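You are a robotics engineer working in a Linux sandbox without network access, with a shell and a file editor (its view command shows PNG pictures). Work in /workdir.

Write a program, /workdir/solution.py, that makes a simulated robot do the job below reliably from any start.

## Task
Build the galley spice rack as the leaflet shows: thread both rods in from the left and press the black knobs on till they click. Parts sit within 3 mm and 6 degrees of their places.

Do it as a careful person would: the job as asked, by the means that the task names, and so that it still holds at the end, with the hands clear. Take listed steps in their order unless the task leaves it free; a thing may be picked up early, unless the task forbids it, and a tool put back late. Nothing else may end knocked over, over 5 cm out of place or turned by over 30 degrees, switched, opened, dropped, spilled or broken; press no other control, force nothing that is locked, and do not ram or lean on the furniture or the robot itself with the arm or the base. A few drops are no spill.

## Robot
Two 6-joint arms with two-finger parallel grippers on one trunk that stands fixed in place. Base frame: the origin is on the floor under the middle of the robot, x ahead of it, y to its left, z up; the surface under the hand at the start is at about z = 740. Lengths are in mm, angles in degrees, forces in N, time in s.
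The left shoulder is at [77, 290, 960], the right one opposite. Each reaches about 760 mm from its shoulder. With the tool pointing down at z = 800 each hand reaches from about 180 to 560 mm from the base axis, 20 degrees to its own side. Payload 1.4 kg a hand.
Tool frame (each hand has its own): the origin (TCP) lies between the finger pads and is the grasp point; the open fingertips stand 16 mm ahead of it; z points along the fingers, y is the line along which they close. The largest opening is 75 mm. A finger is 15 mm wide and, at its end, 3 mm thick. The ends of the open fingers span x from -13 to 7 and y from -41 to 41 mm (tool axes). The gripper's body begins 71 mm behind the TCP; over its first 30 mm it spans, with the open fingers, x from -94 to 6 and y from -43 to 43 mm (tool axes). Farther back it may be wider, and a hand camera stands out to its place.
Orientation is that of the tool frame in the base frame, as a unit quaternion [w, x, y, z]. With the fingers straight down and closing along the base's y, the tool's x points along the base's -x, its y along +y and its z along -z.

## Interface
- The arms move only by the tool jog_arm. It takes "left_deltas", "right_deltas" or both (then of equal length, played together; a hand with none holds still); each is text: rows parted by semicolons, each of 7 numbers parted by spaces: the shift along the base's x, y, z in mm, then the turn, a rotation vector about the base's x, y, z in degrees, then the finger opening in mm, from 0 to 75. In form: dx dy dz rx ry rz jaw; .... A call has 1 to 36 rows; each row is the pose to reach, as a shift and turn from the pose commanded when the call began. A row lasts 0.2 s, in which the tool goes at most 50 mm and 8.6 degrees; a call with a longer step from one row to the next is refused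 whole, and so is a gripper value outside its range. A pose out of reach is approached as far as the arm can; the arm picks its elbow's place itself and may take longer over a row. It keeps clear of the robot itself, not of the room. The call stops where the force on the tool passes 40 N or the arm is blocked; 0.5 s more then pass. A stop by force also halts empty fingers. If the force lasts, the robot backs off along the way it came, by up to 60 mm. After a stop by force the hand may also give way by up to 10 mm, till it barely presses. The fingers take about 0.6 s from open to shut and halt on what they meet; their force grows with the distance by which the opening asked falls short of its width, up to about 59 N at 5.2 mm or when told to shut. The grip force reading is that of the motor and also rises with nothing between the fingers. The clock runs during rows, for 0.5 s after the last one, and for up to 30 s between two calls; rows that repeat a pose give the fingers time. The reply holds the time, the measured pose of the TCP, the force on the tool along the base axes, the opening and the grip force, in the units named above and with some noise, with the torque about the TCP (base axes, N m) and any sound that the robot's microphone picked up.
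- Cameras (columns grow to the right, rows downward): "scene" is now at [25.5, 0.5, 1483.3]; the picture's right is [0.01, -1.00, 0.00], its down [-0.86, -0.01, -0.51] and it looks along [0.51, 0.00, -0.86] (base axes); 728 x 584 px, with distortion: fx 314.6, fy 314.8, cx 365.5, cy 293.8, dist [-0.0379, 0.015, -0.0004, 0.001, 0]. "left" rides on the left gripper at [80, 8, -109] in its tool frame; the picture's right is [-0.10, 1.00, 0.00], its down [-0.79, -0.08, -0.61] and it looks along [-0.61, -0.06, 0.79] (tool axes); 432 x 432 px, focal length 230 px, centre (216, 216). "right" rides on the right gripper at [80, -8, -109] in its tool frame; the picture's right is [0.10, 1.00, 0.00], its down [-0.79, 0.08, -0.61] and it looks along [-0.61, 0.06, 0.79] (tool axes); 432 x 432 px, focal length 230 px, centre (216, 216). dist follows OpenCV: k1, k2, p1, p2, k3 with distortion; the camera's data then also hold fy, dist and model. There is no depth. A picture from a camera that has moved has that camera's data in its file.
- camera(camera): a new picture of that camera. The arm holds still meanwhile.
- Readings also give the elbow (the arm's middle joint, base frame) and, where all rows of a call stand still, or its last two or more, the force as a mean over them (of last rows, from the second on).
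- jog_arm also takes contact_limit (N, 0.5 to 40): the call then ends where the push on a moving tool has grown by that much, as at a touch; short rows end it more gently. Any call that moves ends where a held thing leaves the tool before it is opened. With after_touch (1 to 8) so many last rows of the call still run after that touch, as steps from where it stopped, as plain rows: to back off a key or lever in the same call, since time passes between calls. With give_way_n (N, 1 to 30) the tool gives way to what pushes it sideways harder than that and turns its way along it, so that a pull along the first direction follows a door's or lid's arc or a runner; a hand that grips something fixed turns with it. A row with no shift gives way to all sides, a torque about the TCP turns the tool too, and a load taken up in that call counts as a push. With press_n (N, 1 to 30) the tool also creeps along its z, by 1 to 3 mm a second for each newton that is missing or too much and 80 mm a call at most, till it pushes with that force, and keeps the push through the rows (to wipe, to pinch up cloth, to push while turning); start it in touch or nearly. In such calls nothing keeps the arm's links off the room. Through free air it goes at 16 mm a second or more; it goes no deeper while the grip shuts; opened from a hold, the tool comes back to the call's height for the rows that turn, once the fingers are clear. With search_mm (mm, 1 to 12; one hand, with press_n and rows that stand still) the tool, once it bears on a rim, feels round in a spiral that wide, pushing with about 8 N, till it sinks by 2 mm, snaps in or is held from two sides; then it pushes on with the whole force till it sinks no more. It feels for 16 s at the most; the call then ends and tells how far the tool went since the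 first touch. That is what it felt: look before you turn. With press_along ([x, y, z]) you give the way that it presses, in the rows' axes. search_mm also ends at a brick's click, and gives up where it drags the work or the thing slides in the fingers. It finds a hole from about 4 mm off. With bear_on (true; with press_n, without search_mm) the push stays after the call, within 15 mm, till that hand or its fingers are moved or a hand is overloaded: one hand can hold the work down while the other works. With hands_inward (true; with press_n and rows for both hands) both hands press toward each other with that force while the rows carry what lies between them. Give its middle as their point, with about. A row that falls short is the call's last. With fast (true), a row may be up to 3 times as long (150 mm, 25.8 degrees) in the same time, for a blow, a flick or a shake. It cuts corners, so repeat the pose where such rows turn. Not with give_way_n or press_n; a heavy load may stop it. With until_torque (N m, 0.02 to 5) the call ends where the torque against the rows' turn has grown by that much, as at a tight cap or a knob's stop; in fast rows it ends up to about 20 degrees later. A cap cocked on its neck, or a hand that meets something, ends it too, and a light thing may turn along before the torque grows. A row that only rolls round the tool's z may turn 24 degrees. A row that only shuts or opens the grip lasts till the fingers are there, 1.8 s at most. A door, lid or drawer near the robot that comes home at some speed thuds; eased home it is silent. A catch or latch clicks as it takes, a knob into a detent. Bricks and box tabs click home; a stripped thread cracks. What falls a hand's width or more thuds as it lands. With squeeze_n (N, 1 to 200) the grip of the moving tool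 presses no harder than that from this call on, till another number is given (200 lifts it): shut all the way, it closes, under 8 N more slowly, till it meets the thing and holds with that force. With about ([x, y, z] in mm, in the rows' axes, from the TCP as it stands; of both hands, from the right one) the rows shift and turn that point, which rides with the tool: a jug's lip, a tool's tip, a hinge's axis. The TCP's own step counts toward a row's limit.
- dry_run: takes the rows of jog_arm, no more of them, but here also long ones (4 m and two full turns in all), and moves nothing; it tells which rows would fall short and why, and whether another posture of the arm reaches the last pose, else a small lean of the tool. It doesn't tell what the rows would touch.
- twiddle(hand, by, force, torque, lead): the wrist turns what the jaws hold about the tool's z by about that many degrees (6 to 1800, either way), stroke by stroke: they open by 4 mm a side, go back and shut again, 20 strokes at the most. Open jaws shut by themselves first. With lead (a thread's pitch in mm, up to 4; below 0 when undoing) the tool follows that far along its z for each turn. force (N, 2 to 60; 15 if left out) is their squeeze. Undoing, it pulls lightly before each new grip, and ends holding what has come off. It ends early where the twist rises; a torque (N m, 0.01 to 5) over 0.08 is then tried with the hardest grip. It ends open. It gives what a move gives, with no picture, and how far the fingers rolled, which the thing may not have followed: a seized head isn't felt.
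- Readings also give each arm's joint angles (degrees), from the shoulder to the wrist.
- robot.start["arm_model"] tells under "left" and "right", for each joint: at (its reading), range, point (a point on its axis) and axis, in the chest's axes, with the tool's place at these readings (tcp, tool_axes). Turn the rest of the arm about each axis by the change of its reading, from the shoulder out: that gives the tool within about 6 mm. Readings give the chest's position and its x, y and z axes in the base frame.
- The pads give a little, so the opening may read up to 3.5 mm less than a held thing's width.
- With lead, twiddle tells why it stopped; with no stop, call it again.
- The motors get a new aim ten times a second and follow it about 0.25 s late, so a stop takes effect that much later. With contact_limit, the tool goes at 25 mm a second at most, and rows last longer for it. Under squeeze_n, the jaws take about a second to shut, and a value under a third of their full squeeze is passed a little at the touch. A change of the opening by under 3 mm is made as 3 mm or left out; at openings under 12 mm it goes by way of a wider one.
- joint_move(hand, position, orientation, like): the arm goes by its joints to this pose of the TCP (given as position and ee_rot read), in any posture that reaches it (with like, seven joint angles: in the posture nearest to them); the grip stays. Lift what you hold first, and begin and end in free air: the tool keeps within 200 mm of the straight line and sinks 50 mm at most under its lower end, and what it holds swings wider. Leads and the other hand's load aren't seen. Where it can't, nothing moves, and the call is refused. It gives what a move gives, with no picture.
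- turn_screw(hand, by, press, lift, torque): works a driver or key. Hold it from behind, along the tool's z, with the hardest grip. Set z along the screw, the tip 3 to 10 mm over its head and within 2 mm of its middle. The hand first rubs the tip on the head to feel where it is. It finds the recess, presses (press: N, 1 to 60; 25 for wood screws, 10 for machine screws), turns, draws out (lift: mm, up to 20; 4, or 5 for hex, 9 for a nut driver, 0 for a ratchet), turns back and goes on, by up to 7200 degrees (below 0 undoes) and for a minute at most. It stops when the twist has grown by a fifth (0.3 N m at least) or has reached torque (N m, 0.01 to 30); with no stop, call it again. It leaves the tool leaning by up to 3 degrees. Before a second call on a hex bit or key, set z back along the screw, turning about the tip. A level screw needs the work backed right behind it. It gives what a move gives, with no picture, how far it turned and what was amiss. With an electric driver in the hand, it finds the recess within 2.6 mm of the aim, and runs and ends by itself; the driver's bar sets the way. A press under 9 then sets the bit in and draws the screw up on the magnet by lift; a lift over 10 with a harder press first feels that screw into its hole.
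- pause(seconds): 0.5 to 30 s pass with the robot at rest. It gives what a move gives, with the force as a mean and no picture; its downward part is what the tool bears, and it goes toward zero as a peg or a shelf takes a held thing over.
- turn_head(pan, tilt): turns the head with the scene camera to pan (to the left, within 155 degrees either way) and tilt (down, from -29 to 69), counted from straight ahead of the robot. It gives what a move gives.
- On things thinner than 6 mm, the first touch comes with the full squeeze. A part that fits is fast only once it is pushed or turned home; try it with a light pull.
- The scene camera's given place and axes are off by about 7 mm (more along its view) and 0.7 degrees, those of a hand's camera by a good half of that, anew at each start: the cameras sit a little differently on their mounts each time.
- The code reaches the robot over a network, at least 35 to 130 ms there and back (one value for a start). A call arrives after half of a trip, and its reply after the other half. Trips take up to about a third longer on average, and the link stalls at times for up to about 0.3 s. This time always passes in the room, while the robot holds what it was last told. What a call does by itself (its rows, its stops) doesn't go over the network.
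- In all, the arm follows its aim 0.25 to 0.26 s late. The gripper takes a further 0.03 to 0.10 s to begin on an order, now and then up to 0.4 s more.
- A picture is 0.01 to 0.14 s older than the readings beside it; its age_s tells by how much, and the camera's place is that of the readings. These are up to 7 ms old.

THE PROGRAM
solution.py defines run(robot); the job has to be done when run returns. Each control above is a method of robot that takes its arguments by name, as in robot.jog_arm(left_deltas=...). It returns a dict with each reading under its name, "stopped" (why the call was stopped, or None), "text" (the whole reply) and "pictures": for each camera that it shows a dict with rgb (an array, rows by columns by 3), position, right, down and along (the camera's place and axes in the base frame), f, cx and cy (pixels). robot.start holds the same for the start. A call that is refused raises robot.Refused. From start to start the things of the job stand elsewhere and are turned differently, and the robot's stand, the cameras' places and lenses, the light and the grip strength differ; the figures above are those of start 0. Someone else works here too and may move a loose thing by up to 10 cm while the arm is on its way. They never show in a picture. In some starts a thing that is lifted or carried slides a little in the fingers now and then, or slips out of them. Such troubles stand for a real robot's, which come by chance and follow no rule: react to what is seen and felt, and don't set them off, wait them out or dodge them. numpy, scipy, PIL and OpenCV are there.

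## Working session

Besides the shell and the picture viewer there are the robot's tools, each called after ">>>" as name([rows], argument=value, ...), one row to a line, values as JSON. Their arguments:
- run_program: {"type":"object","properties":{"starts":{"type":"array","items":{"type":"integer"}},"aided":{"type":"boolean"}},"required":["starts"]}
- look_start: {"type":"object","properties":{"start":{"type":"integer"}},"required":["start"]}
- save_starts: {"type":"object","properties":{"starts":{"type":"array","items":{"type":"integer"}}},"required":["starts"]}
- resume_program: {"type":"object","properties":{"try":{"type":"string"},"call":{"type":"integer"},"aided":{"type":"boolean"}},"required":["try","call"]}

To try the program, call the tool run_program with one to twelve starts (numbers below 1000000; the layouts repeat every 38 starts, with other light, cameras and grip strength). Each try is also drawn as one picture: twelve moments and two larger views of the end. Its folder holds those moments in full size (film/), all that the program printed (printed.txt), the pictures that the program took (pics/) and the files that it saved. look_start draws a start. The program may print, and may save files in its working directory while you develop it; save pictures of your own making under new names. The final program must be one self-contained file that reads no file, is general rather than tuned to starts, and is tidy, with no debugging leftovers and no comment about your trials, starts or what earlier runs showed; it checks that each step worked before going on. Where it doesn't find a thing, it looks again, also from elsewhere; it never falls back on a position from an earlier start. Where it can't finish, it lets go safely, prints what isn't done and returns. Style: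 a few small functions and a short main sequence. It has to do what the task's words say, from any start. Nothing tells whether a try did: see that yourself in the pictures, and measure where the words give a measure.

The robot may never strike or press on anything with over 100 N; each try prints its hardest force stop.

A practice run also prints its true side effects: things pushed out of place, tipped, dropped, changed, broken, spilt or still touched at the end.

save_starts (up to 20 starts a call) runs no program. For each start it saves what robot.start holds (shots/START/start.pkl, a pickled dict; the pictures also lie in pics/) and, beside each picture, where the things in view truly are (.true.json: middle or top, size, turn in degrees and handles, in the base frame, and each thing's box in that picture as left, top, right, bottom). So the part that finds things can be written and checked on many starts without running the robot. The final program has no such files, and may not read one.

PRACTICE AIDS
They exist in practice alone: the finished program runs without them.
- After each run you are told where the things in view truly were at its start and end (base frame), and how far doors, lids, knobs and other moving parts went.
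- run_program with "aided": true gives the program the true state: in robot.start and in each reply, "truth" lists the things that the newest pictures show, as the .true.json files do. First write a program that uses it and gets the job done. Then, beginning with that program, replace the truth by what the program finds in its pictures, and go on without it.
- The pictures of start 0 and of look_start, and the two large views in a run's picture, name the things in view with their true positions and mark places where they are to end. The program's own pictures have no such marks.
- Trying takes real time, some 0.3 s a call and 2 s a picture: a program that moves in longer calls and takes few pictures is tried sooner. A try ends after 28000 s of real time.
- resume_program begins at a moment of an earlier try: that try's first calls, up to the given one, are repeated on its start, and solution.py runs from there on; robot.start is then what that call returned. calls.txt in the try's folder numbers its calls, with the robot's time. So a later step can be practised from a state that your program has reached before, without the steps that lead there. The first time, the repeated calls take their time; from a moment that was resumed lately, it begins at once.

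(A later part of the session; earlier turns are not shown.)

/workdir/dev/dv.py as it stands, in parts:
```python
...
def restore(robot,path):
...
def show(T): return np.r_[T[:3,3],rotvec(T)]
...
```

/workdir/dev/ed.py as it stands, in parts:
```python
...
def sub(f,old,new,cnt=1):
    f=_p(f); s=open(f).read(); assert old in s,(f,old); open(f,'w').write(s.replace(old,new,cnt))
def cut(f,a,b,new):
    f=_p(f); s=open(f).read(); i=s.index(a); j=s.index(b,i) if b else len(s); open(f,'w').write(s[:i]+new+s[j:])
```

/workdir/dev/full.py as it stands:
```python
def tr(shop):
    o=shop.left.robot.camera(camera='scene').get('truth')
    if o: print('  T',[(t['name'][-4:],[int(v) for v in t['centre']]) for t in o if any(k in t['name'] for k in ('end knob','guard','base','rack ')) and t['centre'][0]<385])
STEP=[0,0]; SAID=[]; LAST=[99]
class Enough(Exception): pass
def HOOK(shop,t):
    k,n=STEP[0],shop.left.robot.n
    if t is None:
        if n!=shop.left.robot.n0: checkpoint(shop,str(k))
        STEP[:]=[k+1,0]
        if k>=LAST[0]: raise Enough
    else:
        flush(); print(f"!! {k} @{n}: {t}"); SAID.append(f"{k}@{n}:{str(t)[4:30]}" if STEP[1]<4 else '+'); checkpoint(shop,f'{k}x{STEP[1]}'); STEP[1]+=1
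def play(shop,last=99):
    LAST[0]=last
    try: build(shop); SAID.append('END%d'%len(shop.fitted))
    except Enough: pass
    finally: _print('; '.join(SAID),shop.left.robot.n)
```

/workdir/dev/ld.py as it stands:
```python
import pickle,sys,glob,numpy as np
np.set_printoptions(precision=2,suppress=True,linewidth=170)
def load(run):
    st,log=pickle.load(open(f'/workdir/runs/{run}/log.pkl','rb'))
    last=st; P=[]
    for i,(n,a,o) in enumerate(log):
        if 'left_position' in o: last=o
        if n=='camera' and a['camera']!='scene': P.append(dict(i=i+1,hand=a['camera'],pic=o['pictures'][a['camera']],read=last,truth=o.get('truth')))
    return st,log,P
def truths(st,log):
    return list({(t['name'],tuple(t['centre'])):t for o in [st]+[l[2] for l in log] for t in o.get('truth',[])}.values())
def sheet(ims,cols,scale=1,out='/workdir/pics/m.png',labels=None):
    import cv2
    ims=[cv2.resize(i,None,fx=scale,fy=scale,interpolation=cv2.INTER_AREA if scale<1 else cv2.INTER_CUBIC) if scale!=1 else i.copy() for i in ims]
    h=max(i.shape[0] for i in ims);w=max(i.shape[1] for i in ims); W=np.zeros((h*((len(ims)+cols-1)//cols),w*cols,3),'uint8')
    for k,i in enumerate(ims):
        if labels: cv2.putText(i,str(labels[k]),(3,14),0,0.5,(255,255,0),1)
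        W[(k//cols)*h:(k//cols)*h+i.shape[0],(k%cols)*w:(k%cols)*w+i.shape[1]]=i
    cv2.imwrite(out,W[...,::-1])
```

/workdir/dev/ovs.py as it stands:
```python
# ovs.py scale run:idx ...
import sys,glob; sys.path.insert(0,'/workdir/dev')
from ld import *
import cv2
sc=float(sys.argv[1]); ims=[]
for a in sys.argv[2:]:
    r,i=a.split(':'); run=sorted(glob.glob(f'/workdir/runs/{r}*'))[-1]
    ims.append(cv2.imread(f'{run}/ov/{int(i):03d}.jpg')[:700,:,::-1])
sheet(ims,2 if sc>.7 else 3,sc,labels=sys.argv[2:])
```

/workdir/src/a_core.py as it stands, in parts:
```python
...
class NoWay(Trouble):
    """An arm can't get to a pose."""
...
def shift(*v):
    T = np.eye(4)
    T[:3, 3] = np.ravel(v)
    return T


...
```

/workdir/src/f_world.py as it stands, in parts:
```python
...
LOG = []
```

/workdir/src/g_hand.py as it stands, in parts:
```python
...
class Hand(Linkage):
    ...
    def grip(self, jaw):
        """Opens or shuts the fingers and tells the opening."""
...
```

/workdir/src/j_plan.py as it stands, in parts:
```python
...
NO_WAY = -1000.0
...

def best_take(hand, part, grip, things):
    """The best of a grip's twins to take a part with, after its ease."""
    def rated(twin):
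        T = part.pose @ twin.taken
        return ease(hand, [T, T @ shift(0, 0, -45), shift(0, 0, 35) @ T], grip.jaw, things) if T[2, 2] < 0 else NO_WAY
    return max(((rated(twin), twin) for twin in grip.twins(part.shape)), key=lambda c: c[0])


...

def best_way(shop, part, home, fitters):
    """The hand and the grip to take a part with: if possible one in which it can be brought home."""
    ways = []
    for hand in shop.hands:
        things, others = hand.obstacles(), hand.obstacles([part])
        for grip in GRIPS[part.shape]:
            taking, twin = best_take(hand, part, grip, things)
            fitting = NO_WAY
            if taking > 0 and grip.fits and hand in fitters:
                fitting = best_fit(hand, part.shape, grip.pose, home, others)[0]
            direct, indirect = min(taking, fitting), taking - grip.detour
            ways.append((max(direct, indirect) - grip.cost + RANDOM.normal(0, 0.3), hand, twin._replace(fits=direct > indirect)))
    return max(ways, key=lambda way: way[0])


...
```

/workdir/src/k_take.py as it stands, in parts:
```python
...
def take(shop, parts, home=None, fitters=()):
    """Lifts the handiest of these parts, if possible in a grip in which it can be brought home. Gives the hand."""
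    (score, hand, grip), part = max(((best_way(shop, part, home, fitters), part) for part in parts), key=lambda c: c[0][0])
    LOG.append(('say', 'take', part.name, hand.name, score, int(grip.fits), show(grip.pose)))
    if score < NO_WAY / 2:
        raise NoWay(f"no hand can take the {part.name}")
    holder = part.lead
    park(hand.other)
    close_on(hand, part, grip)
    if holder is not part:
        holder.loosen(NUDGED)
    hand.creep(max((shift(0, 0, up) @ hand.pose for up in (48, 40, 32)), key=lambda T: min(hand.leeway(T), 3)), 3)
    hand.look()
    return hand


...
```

View /workdir/pics/m.png

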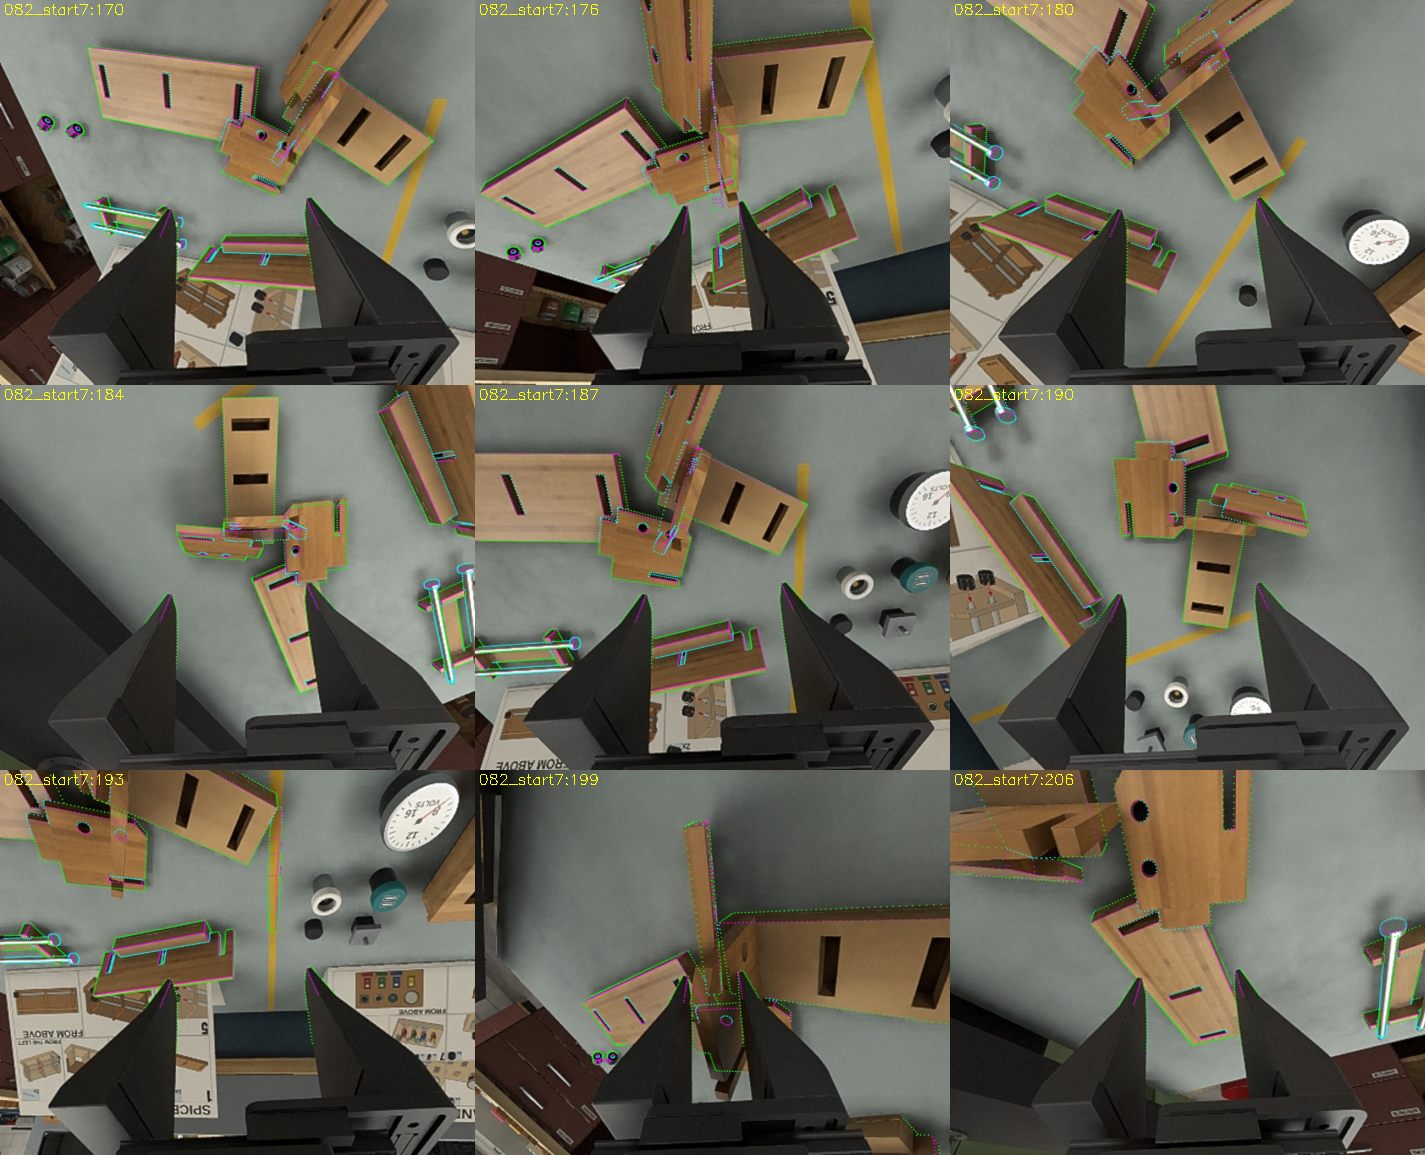

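```bash
cd /workdir && cp -r src old/src_ctx12a && cat src/i_base.py src/l_fit.py
```

```text
# ---------------------------------------------------------------- sliding the base to where both hands can work on it

GRID = np.arange(240, 661, 10), np.arange(-340, 261, 10), np.arange(-180, 180, 7.5)


def upright_takes(shop):
    """For each hand and pitch how easily the uprights can be taken, the easiest first."""
    def eased(hand, upright, pitch):
        grip = next(grip for grip in GRIPS[UPRIGHT] if not grip.lean)._replace(pose=hand_down([0, -6, 66], 90, pitch))
        return 99 if upright in shop.fitted or upright is hand.load else best_take(hand, upright, grip, hand.obstacles())[0]
    return {(hand, pitch): sorted((eased(hand, upright, pitch) for upright in shop.uprights), reverse=True)
            for hand in shop.hands for pitch in (-10, 0, 10, 20)}


def site_leeway(shop, site, takes):
    """The joints' least leeway over the moves that the building will take, with the base at this place.
    Near the robot's body the hands can't lean back far."""
    left, right = shop.hands
    needs = [left.leeway(site @ hand_down([x, -28, 50], 0, 10)) for x in (-335, -120)]
    needs += [right.leeway(site @ hand_down([150, -28, 46], 180, 35))]
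    needs += [0.6 * (carry(site, [x, -28, 0])[0] - 215) for x in (-335, 220)]
    for k, x in list(enumerate(SLOTS[::-1]))[len(shop.fitted):]:
        best, most = -99, 0.4 * (carry(site, [x, 0, 0])[0] - 292)
        for (hand, pitch), eases in takes.items():
            if pitch <= most and min(eases[k], 24) > best:
                best = max(best, min(eases[k], hand.leeway(site @ hand_down([x, -6, 119], 90, pitch))))
        needs.append(best)
    return min(needs)


def astray(pose, site):
    """How far the farther end of the base is from where it would be at a site."""
    ends = [[-118, 0, 0], [118, 0, 0]]
    return np.inf if site is None else np.linalg.norm(carry(pose, ends) - carry(site, ends), axis=1).max()


def sliding_way(shop):
    """The best way over the bench, as rows of x, y and yaw, from where the base lies to a good site."""
    others = [body for body in shop.things() if body.lead is not shop.base and not isinstance(body.parent, Hand)]
    points = np.vstack([carry(body.pose, body.shape.probes)[:, :2] for body in others])
    points = np.unique(np.round(points / 6), axis=0) * 6
    x, y, yaw = np.meshgrid(*GRID, indexing="ij")
    room = np.zeros(x.shape)
    for k, angle in enumerate(GRID[2]):
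        offsets = (points - np.stack([x[..., k], y[..., k]], -1)[:, :, None]) @ turn(0, 0, angle)[:2, :2]
        room[..., k] = (np.abs(offsets) - BASE.high[:2]).max(-1).min(-1)
    toll = 1 + (np.clip(35 - room, 0, None) / 8) ** 3 + np.clip(270 - x, 0, None) / 8
    cost = np.full(x.shape, np.inf)
    takes = upright_takes(shop)
    for cell in map(tuple, np.argwhere((x >= 290) & (x <= 360) & (y % 20 == 0) & (np.abs(yaw + 90) < 25) & (room > 5))):
        site = standing(x[cell], y[cell], yaw[cell])
        strain = max(24 - site_leeway(shop, site, takes), 0) + 25 * sum(astray(site, bad) < 40 for bad in shop.bad_sites)
        aside = abs(x[cell] - 320) + 4 * max(300 - x[cell], 0) + abs(y[cell]) / 2 + abs(yaw[cell] + 90)
        cost[cell] = 10 * toll[cell] + strain ** 2 + aside / 2
    for _ in range(120):
        cost = np.minimum(cost, toll + minimum_filter(cost, 3, mode=("nearest", "nearest", "wrap")))
    here = [*shop.base.pose[:2, 3], heading(shop.base.pose)]
    cell = tuple(np.abs(axis - value).argmin() for axis, value in zip(GRID, here))
    way, steps = [cell], sorted(itertools.product((-1, 0, 1), repeat=3), key=np.linalg.norm)
    while True:
        near = [(*np.clip(np.add(cell, step)[:2], 0, np.subtract(x.shape[:2], 1)), (cell[2] + step[2]) % x.shape[2]) for step in steps]
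        best = min(near, key=lambda c: round(cost[c], 1))
        if not cost[best] + toll[cell] < cost[cell] + 0.2:
            break
        way.append(cell := best)
    way = np.array([here] + [(x[c], y[c], yaw[c]) for c in way[1:]])
    way[:, 2] = np.unwrap(way[:, 2], period=360)
    way[1:-1] = (way[:-2] + way[1:-1] + way[2:]) / 3
    return way


def pinches(shop):
    """The base is wider than the gripper opens: it is pinched between an end slot and that end, or by an upright in it."""
    if shop.fitted:
        return [(upright.local @ hand_down([0, -6, 82], yaw, pitch), 9, 28)
                for pitch in (0, -15, 20, -30) for upright in shop.fitted[:3] for yaw in (90, -90)]
    return [(hand_down([x, -6, z], yaw, pitch) @ shift(4, 0, 0), 13.5, 19.5)
            for pitch, z in ((0, 21), (-15, 21), (20, 21), (-30, 24)) for x in (-111.2, 111.2) for yaw in (90, -90)]


def slide(shop, poses):
    """Slides the base through as many of these poses as one hand can reach."""
    base = shop.base

    def reach(hand, G, width, jaw):
        near, far = hand.obstacles([base]), hand.obstacles(shop.world.family(base))
        if hand.load or min(hand.clearance(shift(0, 0, z) @ base.pose @ G, near, jaw, 6) for z in (0, 40)) < 1:
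            return 0
        return len(list(itertools.takewhile(lambda P: hand.clearance(P @ G, far, width, 6) > 4, poses)))
    count, hand, G, width, jaw = max(((reach(hand, *pinch), hand, *pinch) for pinch in pinches(shop) for hand in shop.hands),
                                     key=lambda c: c[0])
    LOG.append(('say', 'slide', len(poses), count, hand.name, G[:3, 3], show(base.pose), show(poses[-1])))
    if count < min(3, len(poses)):
        return False
    park(hand.other)
    approach(hand, base, G, shift(0, 0, 17), jaw)
    if hand.creep(base.pose @ G)[2] > -5 and width - 4 < hand.grip(0) < width + 2:
        base.attach(hand)
        hand.load = base
        with contextlib.suppress(Trouble):
            hand.run([hand.angles(P @ G) for P in poses[:count]], 0.4)
            hand.poise(poses[count - 1] @ G, within=(3, 3, 3))
            hand.creep(shift(0, 0, TABLE - poses[0][2, 3]) @ hand.goal)
        hand.load, base.found = None, True
        base.attach(None)
        base.put(standing(*base.pose[:2, 3], heading(base.pose)), [3, 4, 0.1, 0.05, 0.05, 3])
    hand.grip(jaw)
    hand.creep(shift(0, 0, 45) @ hand.pose, 4)
    if not hand.look().get(base):
        raise Lost(base)
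    return True


def clear_site(shop):
    """Before the building begins, moves a knob away that lies too near the site. False if there is none."""
    for knob in [] if shop.fitted or any(hand.load for hand in shop.hands) else shop.knobs:
        if separation([(KNOB, knob.pose)], [(BASE, shop.site)]) < 24:
            set_down(take(shop, [knob]), [(BASE, shop.site)])
            return True
    return False


def place_base(shop):
    """Brings the base, with what is built on it, to where both hands can work on it, as near as it will go."""
    for attempt in range(8 if astray(shop.base.pose, shop.site) > 28 else 0):
        way = sliding_way(shop)
        shop.site = standing(*way[-1])
        if attempt < 2 and clear_site(shop):
            continue
        poses = [standing(*row, TABLE + (2 if shop.fitted else 4)) for row in way]
        if astray(shop.base.pose, shop.site) < 12 + 2 * attempt or not slide(shop, poses):
            return


# ---------------------------------------------------------------- fitting the parts

def feel_in(fit, side, end):
    """Dips a corner of the tenon into the slot, slides it to the slot's corner and rights the upright there."""
    way, tilt = np.array([side, end, 1]), np.array([-end, side, 1])
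    fit.poise(way * [-2.8, -2.5, 19], tilt * [5, 7, 0], (1, 1.5, 1))
    offset = fit.push((way * [-2.8, -2.5, 14.5], tilt * [5, 7, 0], way * [0, 0, -1]),
                      (way * [0.7, 0.5, 13], tilt * [5, 7, 0], way * [0.8, 0.5, -1]))
    for k in range(7):
        if k and offset[2] < 11.5:
            return fit.push((offset * [1, 1, 0], LEVEL, [0, 0, -3]))[2] < 3
        if offset[2] > 14.5 and (offset * way)[:2].max() > 3:
            break
        goal, force = way * [0.7, 1.5, offset[2] - 2.5], way * [0.7 + 0.1 * k, 0.9 + 0.25 * k, -1 - 0.3 * k]
        offset = fit.push(*[(goal, tilt * [4, 3, twist * min(k, 2.5)], force) for twist in (0.8, -0.8, 0)])
    return False


def fit_upright(shop, hand, home):
    """Feeling for the slot drags the base a little, so it is done toward where the base should be."""
    wanted = carry(inv(shop.base.pose) @ shop.site, home[:3, 3]) - home[:3, 3] + RANDOM.normal(0, 8, 3)
    for side, end in sorted(itertools.product((-1, 1), repeat=2), key=lambda way: -wanted[:2] @ way):
        fit = Fitting(hand, shop.base, home, [4.3 * side, -6 + 19.5 * end, -16])
        hover = fit.tool([0, 0, 26], [-5 * end, 7 * side, 0])
        if hand.clearance(hover, ROBOT, margin=9) > 0:
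            break
    hand.travel(hover)
    fit.watch(shop.base, [1, 1, 0.3, 0, 0, 0.3], 0.6)
    fit.make_room(NONE)
    with fit.or_back([0, 0, 34]):
        require(feel_in(fit, side, end), "the upright doesn't go into its slot")
    settle(shop, hand, home, [0.2, 0.4, 0.2, 0.5, 0.8, 0.4])


def lower(fit, start, goal, spots, within):
    """Lowers a part from one height to another. Where it catches, it is lifted and tried at the next spot."""
    for spot in spots:
        fit.poise([*spot, start], within=within)
        if fit.push(([*spot, goal], LEVEL, NONE), step=2)[2] < goal + 4:
            return True
        fit.push(([*fit.offset[:2], start + 2], LEVEL, NONE), step=2.5)
    return False


def fit_board(shop, hand, home):
    """Lowers the board's notches over the uprights, then its upper half into their slots."""
    fit = Fitting(hand, shop.base, home, [0, 0, 30])
    hand.travel(fit.tool([0, 0, 100]))
    fit.watch(shop.base, [0.5, 1, 0.2, 0, 1, 3], 0.8)
    fit.make_room(NONE)
    with fit.or_back([0, 0, 104]):
        require(lower(fit, 89, 73, [(0, 0), (0, 0), (1.5, 0), (-1.5, 0)], (0.8, 1.2, 1.5)), "the back board catches on the uprights")
        fit.push(([fit.offset[0] / 2, 0, 50], LEVEL, NONE), step=3)
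        require(lower(fit, 47, 32, [(0, 0), (0, 1.2), (0, -1.2), (0, 0)], (1.2, 0.5, 1.5)), "the back board misses its slots")
        if fit.push((fit.offset * [1, 1, 0], LEVEL, NONE), step=2.5)[2] > 1.5:
            fit.push(*[(fit.offset * [1, 1, 0], [twist, twist, 0], [0, 0, -4]) for twist in (1, -1, 0)])
        require(fit.offset[2] < 2.5, "the back board doesn't go home")
    settle(shop, hand, home, [0.4, 0.4, 0.2, 0.5, 0.2, 0.2])


def softness(hand, T, rack):
    """By how many mm a newton the tool gives at a pose: along the rack and, counting less, across it.
    A pose from which a hard press would have to be commanded beyond a joint's limit counts as very soft."""
    with hand.imagined(T):
        levers = hand.joint_levers(T[:3, 3]) @ rack.pose[:3, :2]
        gives = levers * 0.18 / np.pi / STIFFNESS[:, None]
        beyond = (np.abs(hand.q + 35 * hand.side * gives[:, 0]) - HIGHEST + 3).max()
    return (levers * gives).sum(0) @ [1, 0.4] + max(beyond, 0)


def pressing_pose(hand, rack, point, start):
    """The stiffest clear pose, in the rack's frame, for pressing along it on a point with the shut fingertips."""
    things = hand.obstacles()
    poses = [hand_down(point, yaw + 90 - 90 * hand.side, pitch) @ turn(0, 0, spin)
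             for yaw in range(-30, 31, 10) for pitch in range(45, 86, 5) for spin in range(-180, 180, 15)]
    poses = [G @ shift(-np.clip(G[0, :3] * 60 * hand.side, [-6.8, -2.8, 16], [6.8, 2.8, 16])) for G in poses]
    near, far = (rack.pose @ shift(x, 0, 0) for x in (0, start - 20 * hand.side))
    poses = [G for G in poses if min(hand.leeway(near @ G), hand.leeway(far @ G)) > 5]
    walls = [thing for thing in things if thing[0] not in (ROD, KNOB)]
    for G in sorted(poses, key=lambda G: softness(hand, near @ G, rack)):
        if hand.clearance(far @ G, things, 0) > 12 and hand.clearance(near @ G @ shift(0, 0, -12), walls, 0) > 6:
            return G
    raise NoWay(f"the {hand.name} hand can't press on the rack")


def presser(hand, rack, point, start):
    """Brings the shut fingertips to just before a thing that is to be pressed from an offset to a point."""
    G = pressing_pose(hand, rack, point, start)
    fit = Fitting(hand, rack, G, carry(inv(G), point))
    LOG.append(('say', 'presser', softness(hand, rack.pose @ fit.home, rack), show(fit.home)))
    hand.travel(fit.tool([start - 20 * hand.side, 0, 14]), 0)
    hand.look()
    hand.glide(fit.tool([start - 15 * hand.side, 0, 0]), 3)
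    fit.poise([start - 6 * hand.side, 0, 0], within=(3, 2, 2))
    return fit


def press(fits, force):
    """Two hands press toward each other along the rack; the one that holds the knob also keeps the rack down.
    True if something snaps in."""
    paths = {}
    for fit in fits:
        across = [0, 0, -0.1 * force] if fit.hand.load else fit.offset * [0, -0.2, -0.2]
        push = fit.place[:3, :3] @ (force * fit.hand.side * EX + across)
        paths[fit.hand] = fit.hand.pushing([(fit.tool(fit.offset * [1, 0, 0]), push)], fit.tip, 1.5)
    rows = max(map(len, paths.values()))
    drive({hand: path + path[-1:] * (rows - len(path)) for hand, path in paths.items()})
    LOG.append(('say', 'press', force, *[f.offset.round(1) for f in fits]))
    return "snap" in fits[0].hand.reply["text"]


def advance(fit, offset):
    """Pushes a rod on. The rack slides along if the rod catches, so a look tells whether it got there."""
    fit.push((offset, LEVEL, NONE), step=2.5)
    fit.rack.loosen([3, 1.5, 0, 0, 0, 1])
    fit.hand.other.look()
    LOG.append(('say', 'advance', np.array(offset), fit.offset))
    return fit.offset[0] > offset[0] - 5.5


def thread(fit, x):
    """Takes the pin into a hole at whose rim the shaft would catch at offset x, and tries spot after spot for the shaft."""
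    for _ in range(3):
        fit.poise([x - 17, 0, 0.7], within=(2, 0.8, 0.8))
        if advance(fit, [x - 2, 0, 0.7]):
            break
        fit.push(([x - 20, *fit.offset[1:]], LEVEL, NONE), step=2.5)
    else:
        return False
    for y, z in [(0, 0), (0, 0), *ring(1.2, n=5), *ring(2.2, n=7)]:
        fit.poise([x - 3, y, z + 0.7], within=(1.5, 0.5, 0.5))
        if advance(fit, [x + 10, y, z + 0.7]):
            return True
    return False


def fit_rod(shop, hand, home):
    """Threads a rod through two uprights, which is as far as the fingers on its shaft allow."""
    base, rod, fit = shop.base, hand.load, Fitting(hand, shop.base, home, [113.5, 0, 0])
    hand.travel(fit.tool([-240, 0, 0]))
    fit.watch(base, [0.1, 1, 1, 0, 1, 1], 1.8)
    view(hand.other, carry(base.pose, [50, 0, 40]), (220, 320), lambda T: -T[1, 3])
    fit.make_room([-78, 0, 0])
    with fit.or_back([-245, 0, 0]):
        require(thread(fit, -210.5) and advance(fit, [-128, 0, 0.7]) and thread(fit, -110.5), "the rod misses a hole")
        advance(fit, [-79, 0, 0.4])
    rod.put(shift(fit.offset[0], 0, 0) @ home, [3, 0.5, 0.5, 0, 0.3, 0.3], base)
    shop.fitted.append(rod)
    let_go(hand, 30)


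def push_home(shop, rod, home):
    """Pushes a threaded rod's head up to the first upright."""
    hand = shop.left
    place_base(shop)
    fit = presser(hand, shop.base, carry(home, [-113.5, 0, 0]), rod.local[0, 3] - home[0, 3])
    for _ in range(4):
        fit.push(([1, 0, 0], LEVEL, NONE), step=2.5)
        rod.put(shift(fit.offset[0], 0, 0) @ home, [3, 0.5, 0.5, 0, 0.3, 0.3], shop.base)
        shop.base.loosen([5, 2, 0, 0, 0, 1.5])
        hand.look()
        LOG.append(('say', 'rod at', fit.offset, rod.local[:3, 3]))
        if fit.offset[0] > -2.5:
            rod.put(home, [1, 0.4, 0.4, 0, 0.2, 0.2], shop.base)
            fit.push(([-25, 0, 0], LEVEL, NONE), step=4)
            return
    fit.push((fit.offset - [25, 0, 0], LEVEL, NONE), step=4)
    raise Trouble("the rod doesn't go home")


def press_on(back, fit):
    """Presses harder and harder until the knob snaps on, unless it is not on its pin or a finger slips.
    Tells whether it snapped and how far it stayed from its seat."""
    for force in (5, 9, 13, 17, 20, 23, 26, 29, 32, 35, 38):
        snapped = press([back, fit], force)
        apart, aside = fit.offset[0] - back.offset[0], np.abs([*back.offset[1:], *fit.offset[1:]]).max()
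        if snapped or (force > 10 and apart > 5) or apart < -9 or aside > 9:
            break
    return press([back, fit], 0) or snapped, apart


def rethink(hand, balks):
    """After two failed presses a knob is taken anew. If it never got onto its pin, it is the wrong way round."""
    if len(balks) > 1:
        hand.hold_grip = hand.hold_grip._replace(fits=False)
        if all(7 < apart < 12 for apart in balks):
            hand.load.put(hand.load.local @ turn(0, 0, 180), np.ones(6), hand)
        balks.clear()


def fit_knob(shop, hand, home):
    """Holds the knob still before the rod's pin. The other hand slides the rack up to it and backs the rod's head."""
    base, fit = shop.base, Fitting(hand, shop.base, home, [10, 0, 0])
    hand.travel(fit.tool([30, 0, 0]))
    fit.watch(base, [0.2, 1, 1, 0, 0.1, 0.1], 1.3)
    back = presser(hand.other, base, [-109.5, *home[1:3, 3]], 0)
    back.push((NONE, LEVEL, [0.5, 0, 0]))
    fit.line_up([13.5, 0.3, 0], (1.3, 0.5, 0.5))
    slid = back.push(([6, 0, 0], LEVEL, [2.3, 0, 0]))[0]
    base.local = base.local @ shift(slid, 0, 0)
    base.loosen([2, 1, 0, 0, 0, 0.7])
    for eye in shop.hands:
        eye.look()
    snapped, apart = press_on(back, fit)
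    back.push((back.offset - [25, 0, 0], LEVEL, NONE), step=4)
    if not snapped:
        fit.push((fit.offset + [22, 0, 0], LEVEL, NONE), step=3)
    base.loosen([10, 4, 0, 0, 0, 2])
    hand.look()
    if not snapped and fit.offset[0] > 3:
        shop.balks.append(apart)
        rethink(hand, shop.balks)
        raise Trouble("the knob doesn't snap on")
    hand.load.put(home, [1, 0.5, 0.5, 3, 1, 1], base)
    shop.fitted.append(hand.load)
    let_go(hand, 38)


def settle(shop, hand, home, play):
    """Lets go of a part and makes sure by sight that it sits at its home."""
    part = hand.load
    shop.base.local = shop.base.local @ shift((inv(shop.base.pose) @ part.pose @ inv(home))[:3, 3] * [1, 1, 0])
    shop.base.loosen([2, 2, 0, 0, 0, 1.5])
    part.put(home, [1, 1, 2, 2, 2, 1.5], shop.base)
    let_go(hand, hand.hold_grip.jaw)
    seen = hand.other.look().get(part) or hand.look().get(part)
    seen = seen or view(hand, part.middle, (220, 320), lambda T: 0).get(part)
    miss = step_of(inv(home) @ part.local)
    LOG.append(('say', 'seated', miss))
    if not seen:
        raise Lost(part)
    require(np.abs(miss).max() < 3, f"the {part.name} doesn't sit at its place")
    shop.world.fuse(shop.base, part, home, np.diag(1 / np.square(play)))
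    shop.fitted.append(part)


def fetch(shop, parts, home, fitters):
    """Gets one of these parts into a hand that can fit it. Gives that hand and the part's home on the rack."""
    parts = [part for part in parts if part not in shop.fitted]
    for _ in range(4):
        hand = next((hand for hand in shop.hands if hand.load), None)
        if hand is None:
            hand = take(shop, parts, shop.base.pose @ home, fitters)
        score, P = best_fit(hand, hand.load.shape, inv(hand.load.local), shop.base.pose @ home, hand.obstacles())
        if score > NO_WAY and hand in fitters and hand.hold_grip.fits:
            return hand, inv(shop.base.pose) @ P
        LOG.append(('say', 'regrip', score))
        regrip(hand, shop.base.pose @ home)
    raise Trouble("no grip was found")
```

```bash
cd /workdir && cat > /tmp/p.py <<'EOF'
exec(open('dev/ed.py').read())
sub('src/j_plan.py','def best_take(hand, part, grip, things):','def best_take(hand, part, grip, things, slack=0):')
sub('src/j_plan.py','shift(0, 0, 35) @ T], grip.jaw, things) if T[2, 2] < 0 else NO_WAY','shift(0, 0, 35) @ T], grip.jaw, things, slack) if T[2, 2] < 0 else NO_WAY')
sub('src/j_plan.py','def best_way(shop, part, home, fitters):','def best_way(shop, part, home, fitters, slack):')
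sub('src/j_plan.py','taking, twin = best_take(hand, part, grip, things)','taking, twin = best_take(hand, part, grip, things, slack)')
sub('src/j_plan.py','if taking > 0 and grip.fits and hand in fitters:','if taking > NO_WAY and grip.fits and hand in fitters:')
cut('src/k_take.py','    """Lifts the handiest of these parts','    holder = part.lead','''    """Lifts the handiest of these parts, if possible in a grip in which it can be brought home. Gives the hand.
    If no grip is clear, a finger may brush a neighbour. If even that won't do, a loose part is to be looked for anew."""
    for slack in (0, 4):
        (score, hand, grip), part = max(((best_way(shop, part, home, fitters, slack), part) for part in parts), key=lambda c: c[0][0])
        LOG.append(('say', 'take', part.name, hand.name, score, int(grip.fits), show(grip.pose)))
        if score > NO_WAY / 2:
            break
    else:
        part.found = False
        raise NoWay(f"no hand can take the {part.name}")
''')
EOF
python3 /tmp/p.py; sed -n 25,48p src/k_take.py; cat dev/ed.py; grep -n "best_way" -r src dev | cut -c1-120; cat dev/dv.py | cut -c1-200
```

```text
    hand.hold(part, grip)


def take(shop, parts, home=None, fitters=()):
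    """Lifts the handiest of these parts, if possible in a grip in which it can be brought home. Gives the hand.
    If no grip is clear, a finger may brush a neighbour. If even that won't do, a loose part is to be looked for anew."""
    for slack in (0, 4):
        (score, hand, grip), part = max(((best_way(shop, part, home, fitters, slack), part) for part in parts), key=lambda c: c[0][0])
        LOG.append(('say', 'take', part.name, hand.name, score, int(grip.fits), show(grip.pose)))
        if score > NO_WAY / 2:
            break
    else:
        part.found = False
        raise NoWay(f"no hand can take the {part.name}")
    holder = part.lead
    park(hand.other)
    close_on(hand, part, grip)
    if holder is not part:
        holder.loosen(NUDGED)
    hand.creep(max((shift(0, 0, up) @ hand.pose for up in (48, 40, 32)), key=lambda T: min(hand.leeway(T), 3)), 3)
    hand.look()
    return hand


def _p(f): return '/workdir/'+(f if '/' in f else 'src/'+f)
def sub(f,old,new,cnt=1):
    f=_p(f); s=open(f).read(); assert old in s,(f,old); open(f,'w').write(s.replace(old,new,cnt))
def cut(f,a,b,new):
    f=_p(f); s=open(f).read(); i=s.index(a); j=s.index(b,i) if b else len(s); open(f,'w').write(s[:i]+new+s[j:])
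src/j_plan.py:91:def best_way(shop, part, home, fitters, slack):
src/k_take.py:32:        (score, hand, grip), part = max(((best_way(shop, part, home, fitters, slack), part) for part in
dev/p6.py:8:        (sc,hand,g),part=max(((best_way(shop,p,H,fitters),p) for p in parts),key=lambda c:c[0][0])
dev/q6.py:10:print(best_way(s,u,s.base.pose@shift(-100,.7,18),s.hands))
dev/p5.py:10:        (sc,hand,g),part=max(((best_way(shop,p,home,[shop.left]),p) for p in rods),key=lambda c:c[0][0]); r


# ================================================================ development harness
import pickle, time, sys, os, traceback
np.set_printoptions(precision=2,suppress=True,linewidth=170)
class Rec:
    def __init__(s,r): s.r=r; s.start=r.start; s.log=[]; s.Refused=r.Refused; s.truth={}; s.n0=0
    def __getstate__(s): return {'n0':s.n0+len(s.log)}
    def __setstate__(s,d): s.__dict__.update(d)
    def __getattr__(s,n):
        f=getattr(s.r,n)
        def g(**k):
            o=f(**k); s.log.append((n,k,o))
            if o.get('stopped'): print('   STOP',s.n,n,o['stopped'])
            for l in o['text'].split('\n'):
                if 'out of reach' in l or 'fall short' in l or 'leant' in l or 'sound' in l or 'hear' in l or 'click' in l or 'thud' in l: print('   SOUND',s.n,l[:150])
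            return o
        return g
    @property
    def n(s): return s.n0+len(s.log)
    def save(s): open('n0','w').write(str(s.n0)); pickle.dump((s.start,s.log),open('log.pkl','wb'))
def overlay(rgb,pic,C,W,s=2):
    im=cv2.resize(rgb,None,fx=s,fy=s,interpolation=cv2.INTER_CUBIC)
    for b in W.known():
        v=View(pic,C,b.pose,*W.scene([b]))
        for p,ba,o in zip((v.uv+.5)*s-.5,v.bare,v.outline): cv2.circle(im,(int(round(p[0]*8)),int(round(p[1]*8))),5,(0,255,0) if ba else (0,255,255) if o else (255,0,255),-1,cv2.LINE_AA,3)
    return im
_look=Hand.look; LOUD=[1]
def look(s,*a,**k):
    flush(); os.makedirs('ov',exist_ok=True); Pk(open(f'ov/{s.robot.n+1:03d}.pkl','wb')).dump(s); o=_look(s,*a,**k); pickle.dump(s.robot.log[-1][2]['pictures'][s.name],open(f'ov/{s.robot.n:03d}.shot',
    LOG[:]=[l for l in LOG if LOUD[0]>1 or (LOUD[0] and l[0]!='gripper' and l[3]>(90 if l[2]>.5 else 25) or l[0] in LOUD[1:])]; LOG and (print(f'  look {s.robot.n} {s.name[0]}',end=' '), flush(True))
    cv2.imwrite(f'ov/{s.robot.n:03d}.jpg',overlay(s.robot.log[-1][2]['pictures'][s.name]['rgb'],s.picture,s.camera.pose,s.world)[:700,:,::-1],[1,92])
    return o
Hand.look=look
def fmt(l):
    if l[0]=='search': return f'    search {l[1]}{l[2][:4]}'
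    if l[0]=='poise': return f'[poise {l[1]} {l[2].round(1)}]'
    if l[0]=='say': return '['+' '.join(str(np.round(x,2)) if not isinstance(x,str) else x for x in l[1:])+']'
    return f'{l[0][:9]}{"*" if l[1]>1 else ""}:{l[2]:.2f}/{l[3]:.0f}/{np.linalg.norm(l[4][:3]):.1f}'
OUT=[]
_print=print
def print(*a,**k): _print(*a,**k,file=open('log.txt','a'))
def flush(force=False):
    LOG[:]=[l for l in LOG if LOUD[0]>1 or not (l[0]=='say' and l[1]=='push' or l[0]=='poise' and l[1]<8)]
    if LOG or force: print(' '.join(map(fmt,LOG)).replace('np.float64',''))
    del LOG[:]
SHAPES={k:v for k,v in globals().items() if isinstance(v,Shape)}
class Pk(pickle.Pickler):
    def persistent_id(s,o):
        if isinstance(o,Shape):
            for k,v in SHAPES.items():
                if v is o: return ('S',k)
        if isinstance(o,Grip): return ('G',tuple(o))
        if isinstance(o,Picture) or (isinstance(o,np.ndarray) and o.ndim==3 and o.dtype==np.uint8): return ('N',None)
        if isinstance(o,type) and o.__name__ in ('Workshop','World','Hand','Body','Rec','Shape'): return ('S',o.__name__)
class Up(pickle.Unpickler):
    def persistent_load(s,p): return globals()[p[1]] if p[0]=='S' else Grip(*p[1]) if p[0]=='G' else None
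def checkpoint(shop,name):
    flush(); print(f'== {name} at call {shop.left.robot.n} t={shop.left.reply["t"]} cpu={time.process_time():.0f}')
    for h in shop.hands: h.reply={k:v for k,v in h.reply.items() if k!='pictures'}
    Pk(open(f'ck_{name}.pkl','wb')).dump(shop)
def restore(robot,path):
    shop=Up(open(path,'rb')).load(); n0=shop.left.robot.n0; robot.n0=n0
    shop.world.screens=[]; shop.robot=robot
    if not hasattr(shop,'bad_sites'): shop.bad_sites=[]
    if not hasattr(shop,'balks'): shop.balks=[]
    for b,s in zip([*shop.uprights,shop.board,*shop.rods],[(0,shift(x,7,23)) for x in (-52,0,52)]+[(1,shift(0,0,6))]+[(2,shift(0,y,21)) for y in (-24,24)]): b.seat=(shop.holders[s[0]],s[1])
    for b in [shop.base,*shop.holders,*shop.knobs]: b.seat=(None,None)
    for h in shop.hands:
        h.robot=robot; h.picture=Picture({'f':230,'cx':216,'cy':216,'rgb':np.ones((432,432,3))},1)
        if not hasattr(h,'drift'): h.drift=np.zeros(6)
        if not hasattr(h,'force'): h.force=np.zeros(3)
        if not hasattr(h,'doubt'): h.friction,h.sense,h.doubt=FRICTION,np.zeros(6),np.tile(np.eye(2)*.3**2,(6,1,1))
    if shop.surveyed: shop.world.fixtures[0]=BENCH
    return shop
def show(T): return np.r_[T[:3,3],rotvec(T)]
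def truth(shop,name):
    o=shop.left.robot.camera(camera='scene'); return [(t['centre'],t['yaw'],t['tilt']) for t in o.get('truth',[]) if name in t['name']]
def run(robot):
    robot=Rec(robot)
    try: main(robot)
    except Exception: flush(); print(traceback.format_exc()); _print(traceback.format_exc()[-600:])
    finally: flush(); robot.save()
```

```bash
cd /workdir && cat > dev/e24.py <<'EOF'
def main(robot):
    LOUD[:]=[0]; shop=restore(robot,'/workdir/runs/082_start1/ck_2x0.pkl'); play(shop,3)
EOF
./mk.sh dev/e24.py; grep -n "==" runs/082_start1/log.txt | head; cat mk.sh
```

```text
7:== 0 at call 81 t=157.1 cpu=18
14:== 1x0 at call 136 t=289.0 cpu=37
24:== 1x1 at call 176 t=507.3 cpu=239
29:== 1x2 at call 207 t=604.6 cpu=289
36:== 1 at call 275 t=791.3 cpu=348
39:== 2x0 at call 275 t=791.3 cpu=348
42:== 2x1 at call 279 t=799.8 cpu=349
45:== 2x2 at call 279 t=799.8 cpu=350
49:== 2x3 at call 295 t=831.9 cpu=360
52:== 2x4 at call 297 t=840.7 cpu=361
#!/bin/bash
cd /workdir; cat src/[a-y]_*.py dev/dv.py dev/full.py $1 > solution.py
```

>>> resume_program(try="082_start1", call=275)

```text
start 1: the program ran to its end; ended at 1788 s after 382 calls; force stops 0; side effects: none; picture: runs/083_start1/film.png
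truly, at the start (base frame, mm): spice rack base middle [413.0, -89.0, 749.0], turned 73.0 degrees; rack upright middle [420.0, 261.0, 797.0], turned -97.0 degrees; rack upright middle [413.0, 209.0, 797.0], turned -97.0 degrees; rack upright middle [407.0, 158.0, 797.0], turned -97.0 degrees; rack back board middle [551.0, 167.0, 788.0], turned -111.0 degrees; guard rail rod middle [549.0, -252.0, 761.0], turned -97.0 degrees; guard rail rod middle [597.0, -258.0, 761.0], turned -97.0 degrees; rail end knob middle [406.0, -278.0, 750.0], turned 90.0 degrees; rail end knob middle [465.0, -295.0, 750.0], turned 70.0 degrees; upright holder middle [407.0, 210.0, 751.0], turned -97.0 degrees; back board holder middle [551.0, 167.0, 752.0], turned -111.0 degrees; rail rest middle [574.0, -252.0, 751.0], turned -97.0 degrees; power outlet middle [515.0, 330.0, 760.0], turned -90.0 degrees; battery gauge middle [430.0, 390.0, 759.0], turned -90.0 degrees; charging outlet middle [515.0, 400.0, 760.0], turned -90.0 degrees; dimmer knob middle [590.0, 330.0, 750.0], turned -90.0 degrees
truly, at the end (base frame, mm): spice rack base middle [344.0, -17.0, 749.0], turned -85.0 degrees; rack upright middle [354.0, -117.0, 792.0], turned -85.0 degrees; rack upright middle [336.0, 82.0, 792.0], turned -85.0 degrees; rack upright middle [345.0, -17.0, 792.0], turned -85.0 degrees; rack back board middle [551.0, 167.0, 788.0], turned -111.0 degrees; guard rail rod middle [549.0, -252.0, 761.0], turned -97.0 degrees; guard rail rod middle [597.0, -258.0, 761.0], turned -97.0 degrees; rail end knob middle [406.0, -278.0, 750.0], turned 90.0 degrees; rail end knob middle [465.0, -295.0, 750.0], turned 70.0 degrees; upright holder middle [410.0, 225.0, 751.0], turned -97.0 degrees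; back board holder middle [551.0, 167.0, 752.0], turned -111.0 degrees; rail rest middle [574.0, -252.0, 751.0], turned -97.0 degrees; power outlet middle [515.0, 330.0, 760.0], turned -90.0 degrees; battery gauge middle [430.0, 390.0, 759.0], turned -90.0 degrees; dimmer knob middle [590.0, 330.0, 750.0], turned -90.0 degrees; charging outlet middle [515.0, 400.0, 760.0], turned -90.0 degrees
2@280:upright is not where it wa; 2@298:upright is not where it wa; 2@307:upright is not where it wa; 2@322:upright is not where it wa; +; +; +; +; +; +; +; +; 3@642:upright doesn't go into it 657
```

```bash
cd /workdir && cut -c1-200 runs/083_start1/log.txt | head -70; ls runs/083_start1/ov | grep jpg | head -40 | tr '\n' ' '
```

```text
[take upright right -999.36 1 [  0.   -26.    12.   -69.28  69.28  69.28]] [take upright left 0.05 1 [   0.     -6.     66.   -124.72  124.72    5.45]]
!! 2 @280: the upright is not where it was
== 2x0 at call 280 t=799.4 cpu=2
[take upright left 24.95 1 [   0.     -6.     66.   -124.72  124.72    5.45]]
!! 2 @298: the upright is not where it was
== 2x1 at call 298 t=834.4 cpu=4
[take upright left 33.66 1 [   0.     -6.     66.   -124.72  124.72    5.45]]
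!! 2 @307: the upright is not where it was
== 2x2 at call 307 t=854.3 cpu=6
[take upright left 31.28 1 [   0.     -6.     66.   -127.28  127.28    0.  ]]
[poise 9 [ 4.3  0.6 -3.9]] [poise 9 [-5.1  2.6  1.1]]
!! 2 @322: the upright is not where it was
== 2x3 at call 322 t=884.5 cpu=9
    search upright[((0.33), (0.6), 88), ((0.32), (0.55), 108), ((0.32), (0.57), 97), ((0.31), (0.56), 98)]
[take upright left 32.87 1 [   0.     -6.     66.   -124.72  124.72    5.45]]
!! 2 @347: the upright is not where it was
== 2x4 at call 347 t=966.4 cpu=60
[take upright left 31.7 1 [   0.     -6.     66.   -127.28  127.28    0.  ]]
!! 2 @368: the upright is not where it was
== 2x5 at call 368 t=1014.0 cpu=62
    search upright[((0.2), (0.72), 25), ((0.2), (0.65), 33), ((0.2), (0.66), 28), ((0.19), (0.61), 32)]
    search upright[((0.09), (0.36), 30)]
    search upright[]
    search upright[((0.35), (0.79), 70), ((0.35), (0.77), 77), ((0.35), (0.78), 71), ((0.35), (0.78), 71)]
[take upright left 30.72 1 [   0.     -6.     66.   -124.72  124.72    5.45]]
[poise 8 [ 2.4 -0.3 -2.5]] [poise 9 [  2.4   3.  -18.3]]
!! 2 @412: the upright is not where it was
== 2x6 at call 412 t=1204.0 cpu=224
[take upright left 30.46 1 [   0.     -6.     66.   -124.72  124.72    5.45]]
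!! 2 @427: the upright is not where it was
== 2x7 at call 427 t=1235.5 cpu=226
    search upright[((0.29), (0.78), 93), ((0.28), (0.77), 94), ((0.28), (0.75), 94), ((0.24), (0.63), 109)]
[take upright left 33.62 1 [   0.     -6.     66.   -124.72  124.72    5.45]]
!! 2 @456: the upright is not where it was
== 2x8 at call 456 t=1322.9 cpu=284
[take upright left 27.94 1 [   0.     -6.     66.   -124.72  124.72    5.45]]
!! 2 @479: the upright is not where it was
== 2x9 at call 479 t=1370.0 cpu=288
    search upright[((0.34), (0.77), 85), ((0.33), (0.75), 99), ((0.33), (0.75), 100), ((0.33), (0.75), 96)]
[take upright left 34.14 1 [   0.     -6.     66.   -127.28  127.28    0.  ]]
!! 2 @506: the upright is not where it was
== 2x10 at call 506 t=1450.7 cpu=339
[take upright left 30.15 1 [   0.     -6.     66.   -124.72  124.72    5.45]]
!! 2 @523: the upright is not where it was
== 2x11 at call 523 t=1487.7 cpu=341
[take upright left -126.38 0 [-14.34  36.4   75.47 147.45   0.   103.24]]
[regrip -1000.0] [take upright left 34.04 1 [   0.     -6.     66.   -124.72  124.72    5.45]]
[doubt 0.85]
[doubt 0.41] [at [-2.3 -1.4 11.5] [-5.3 -6.5 -0. ]] [at [-1.5  1.3  9.4] [-4.5 -2.9 -0.3]] [at [-1.1  0.5 -0.8] [-0.4  0.2 -0.5]]
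[seated [-0.02  0.06  0.22  0.08  0.01  0.01]]
== 2 at call 590 t=1632.5 cpu=352
[take upright right -73.3 0 [-13.8  -6.  -14.    0.   90.    0. ]]
[regrip -1000.0]
[doubt 0.95]
[doubt 0.49] [at [ 0.1  1.3 14.2] [-4.6 -7.2 -0.9]] [at [-1.   1.7 14.4] [-4.1 -3.5  0.1]] [at [-0.5  2.7 15. ] [-3.9 -3.5  0.2]] [at [-1.4  4.3 14.9] [-3.8 -3.1 -0. ]] [at [ 0.4  3.9 33.3] [-0.2 -0.4
!! 3 @642: the upright doesn't go into its slot
== 3x0 at call 642 t=1757.3 cpu=360
[doubt 0.9]
[doubt 0.44] [at [ 1.  -0.9 12.8] [-5.6  7.   0.4]] [at [1.  2.6 7.6] [-3.6  3.7  0.1]] [at [2.  2.6 0.4] [0.2 0.2 0. ]]
[seated [-0.02  0.22  0.02  0.04  0.32  0.27]]
== 3 at call 657 t=1788.0 cpu=365
280.jpg 284.jpg 287.jpg 289.jpg 302.jpg 305.jpg 307.jpg 311.jpg 314.jpg 316.jpg 326.jpg 329.jpg 333.jpg 336.jpg 339.jpg 341.jpg 351.jpg 354.jpg 357.jpg 372.jpg 375.jpg 378.jpg 381.jpg 384.jpg 387.jpg 390.jpg 393.jpg 396.jpg 398.jpg 416.jpg 419.jpg 421.jpg 431.jpg 435.jpg 438.jpg 442.jpg 445.jpg 447.jpg 460.jpg 463.jpg 
```

```bash
cd /workdir && python3 dev/ovs.py 0.5 083_start1:280 083_start1:284 083_start1:289 083_start1:302 083_start1:307 083_start1:316 083_start1:329 083_start1:341 083_start1:357
```

```text
(no output)
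```

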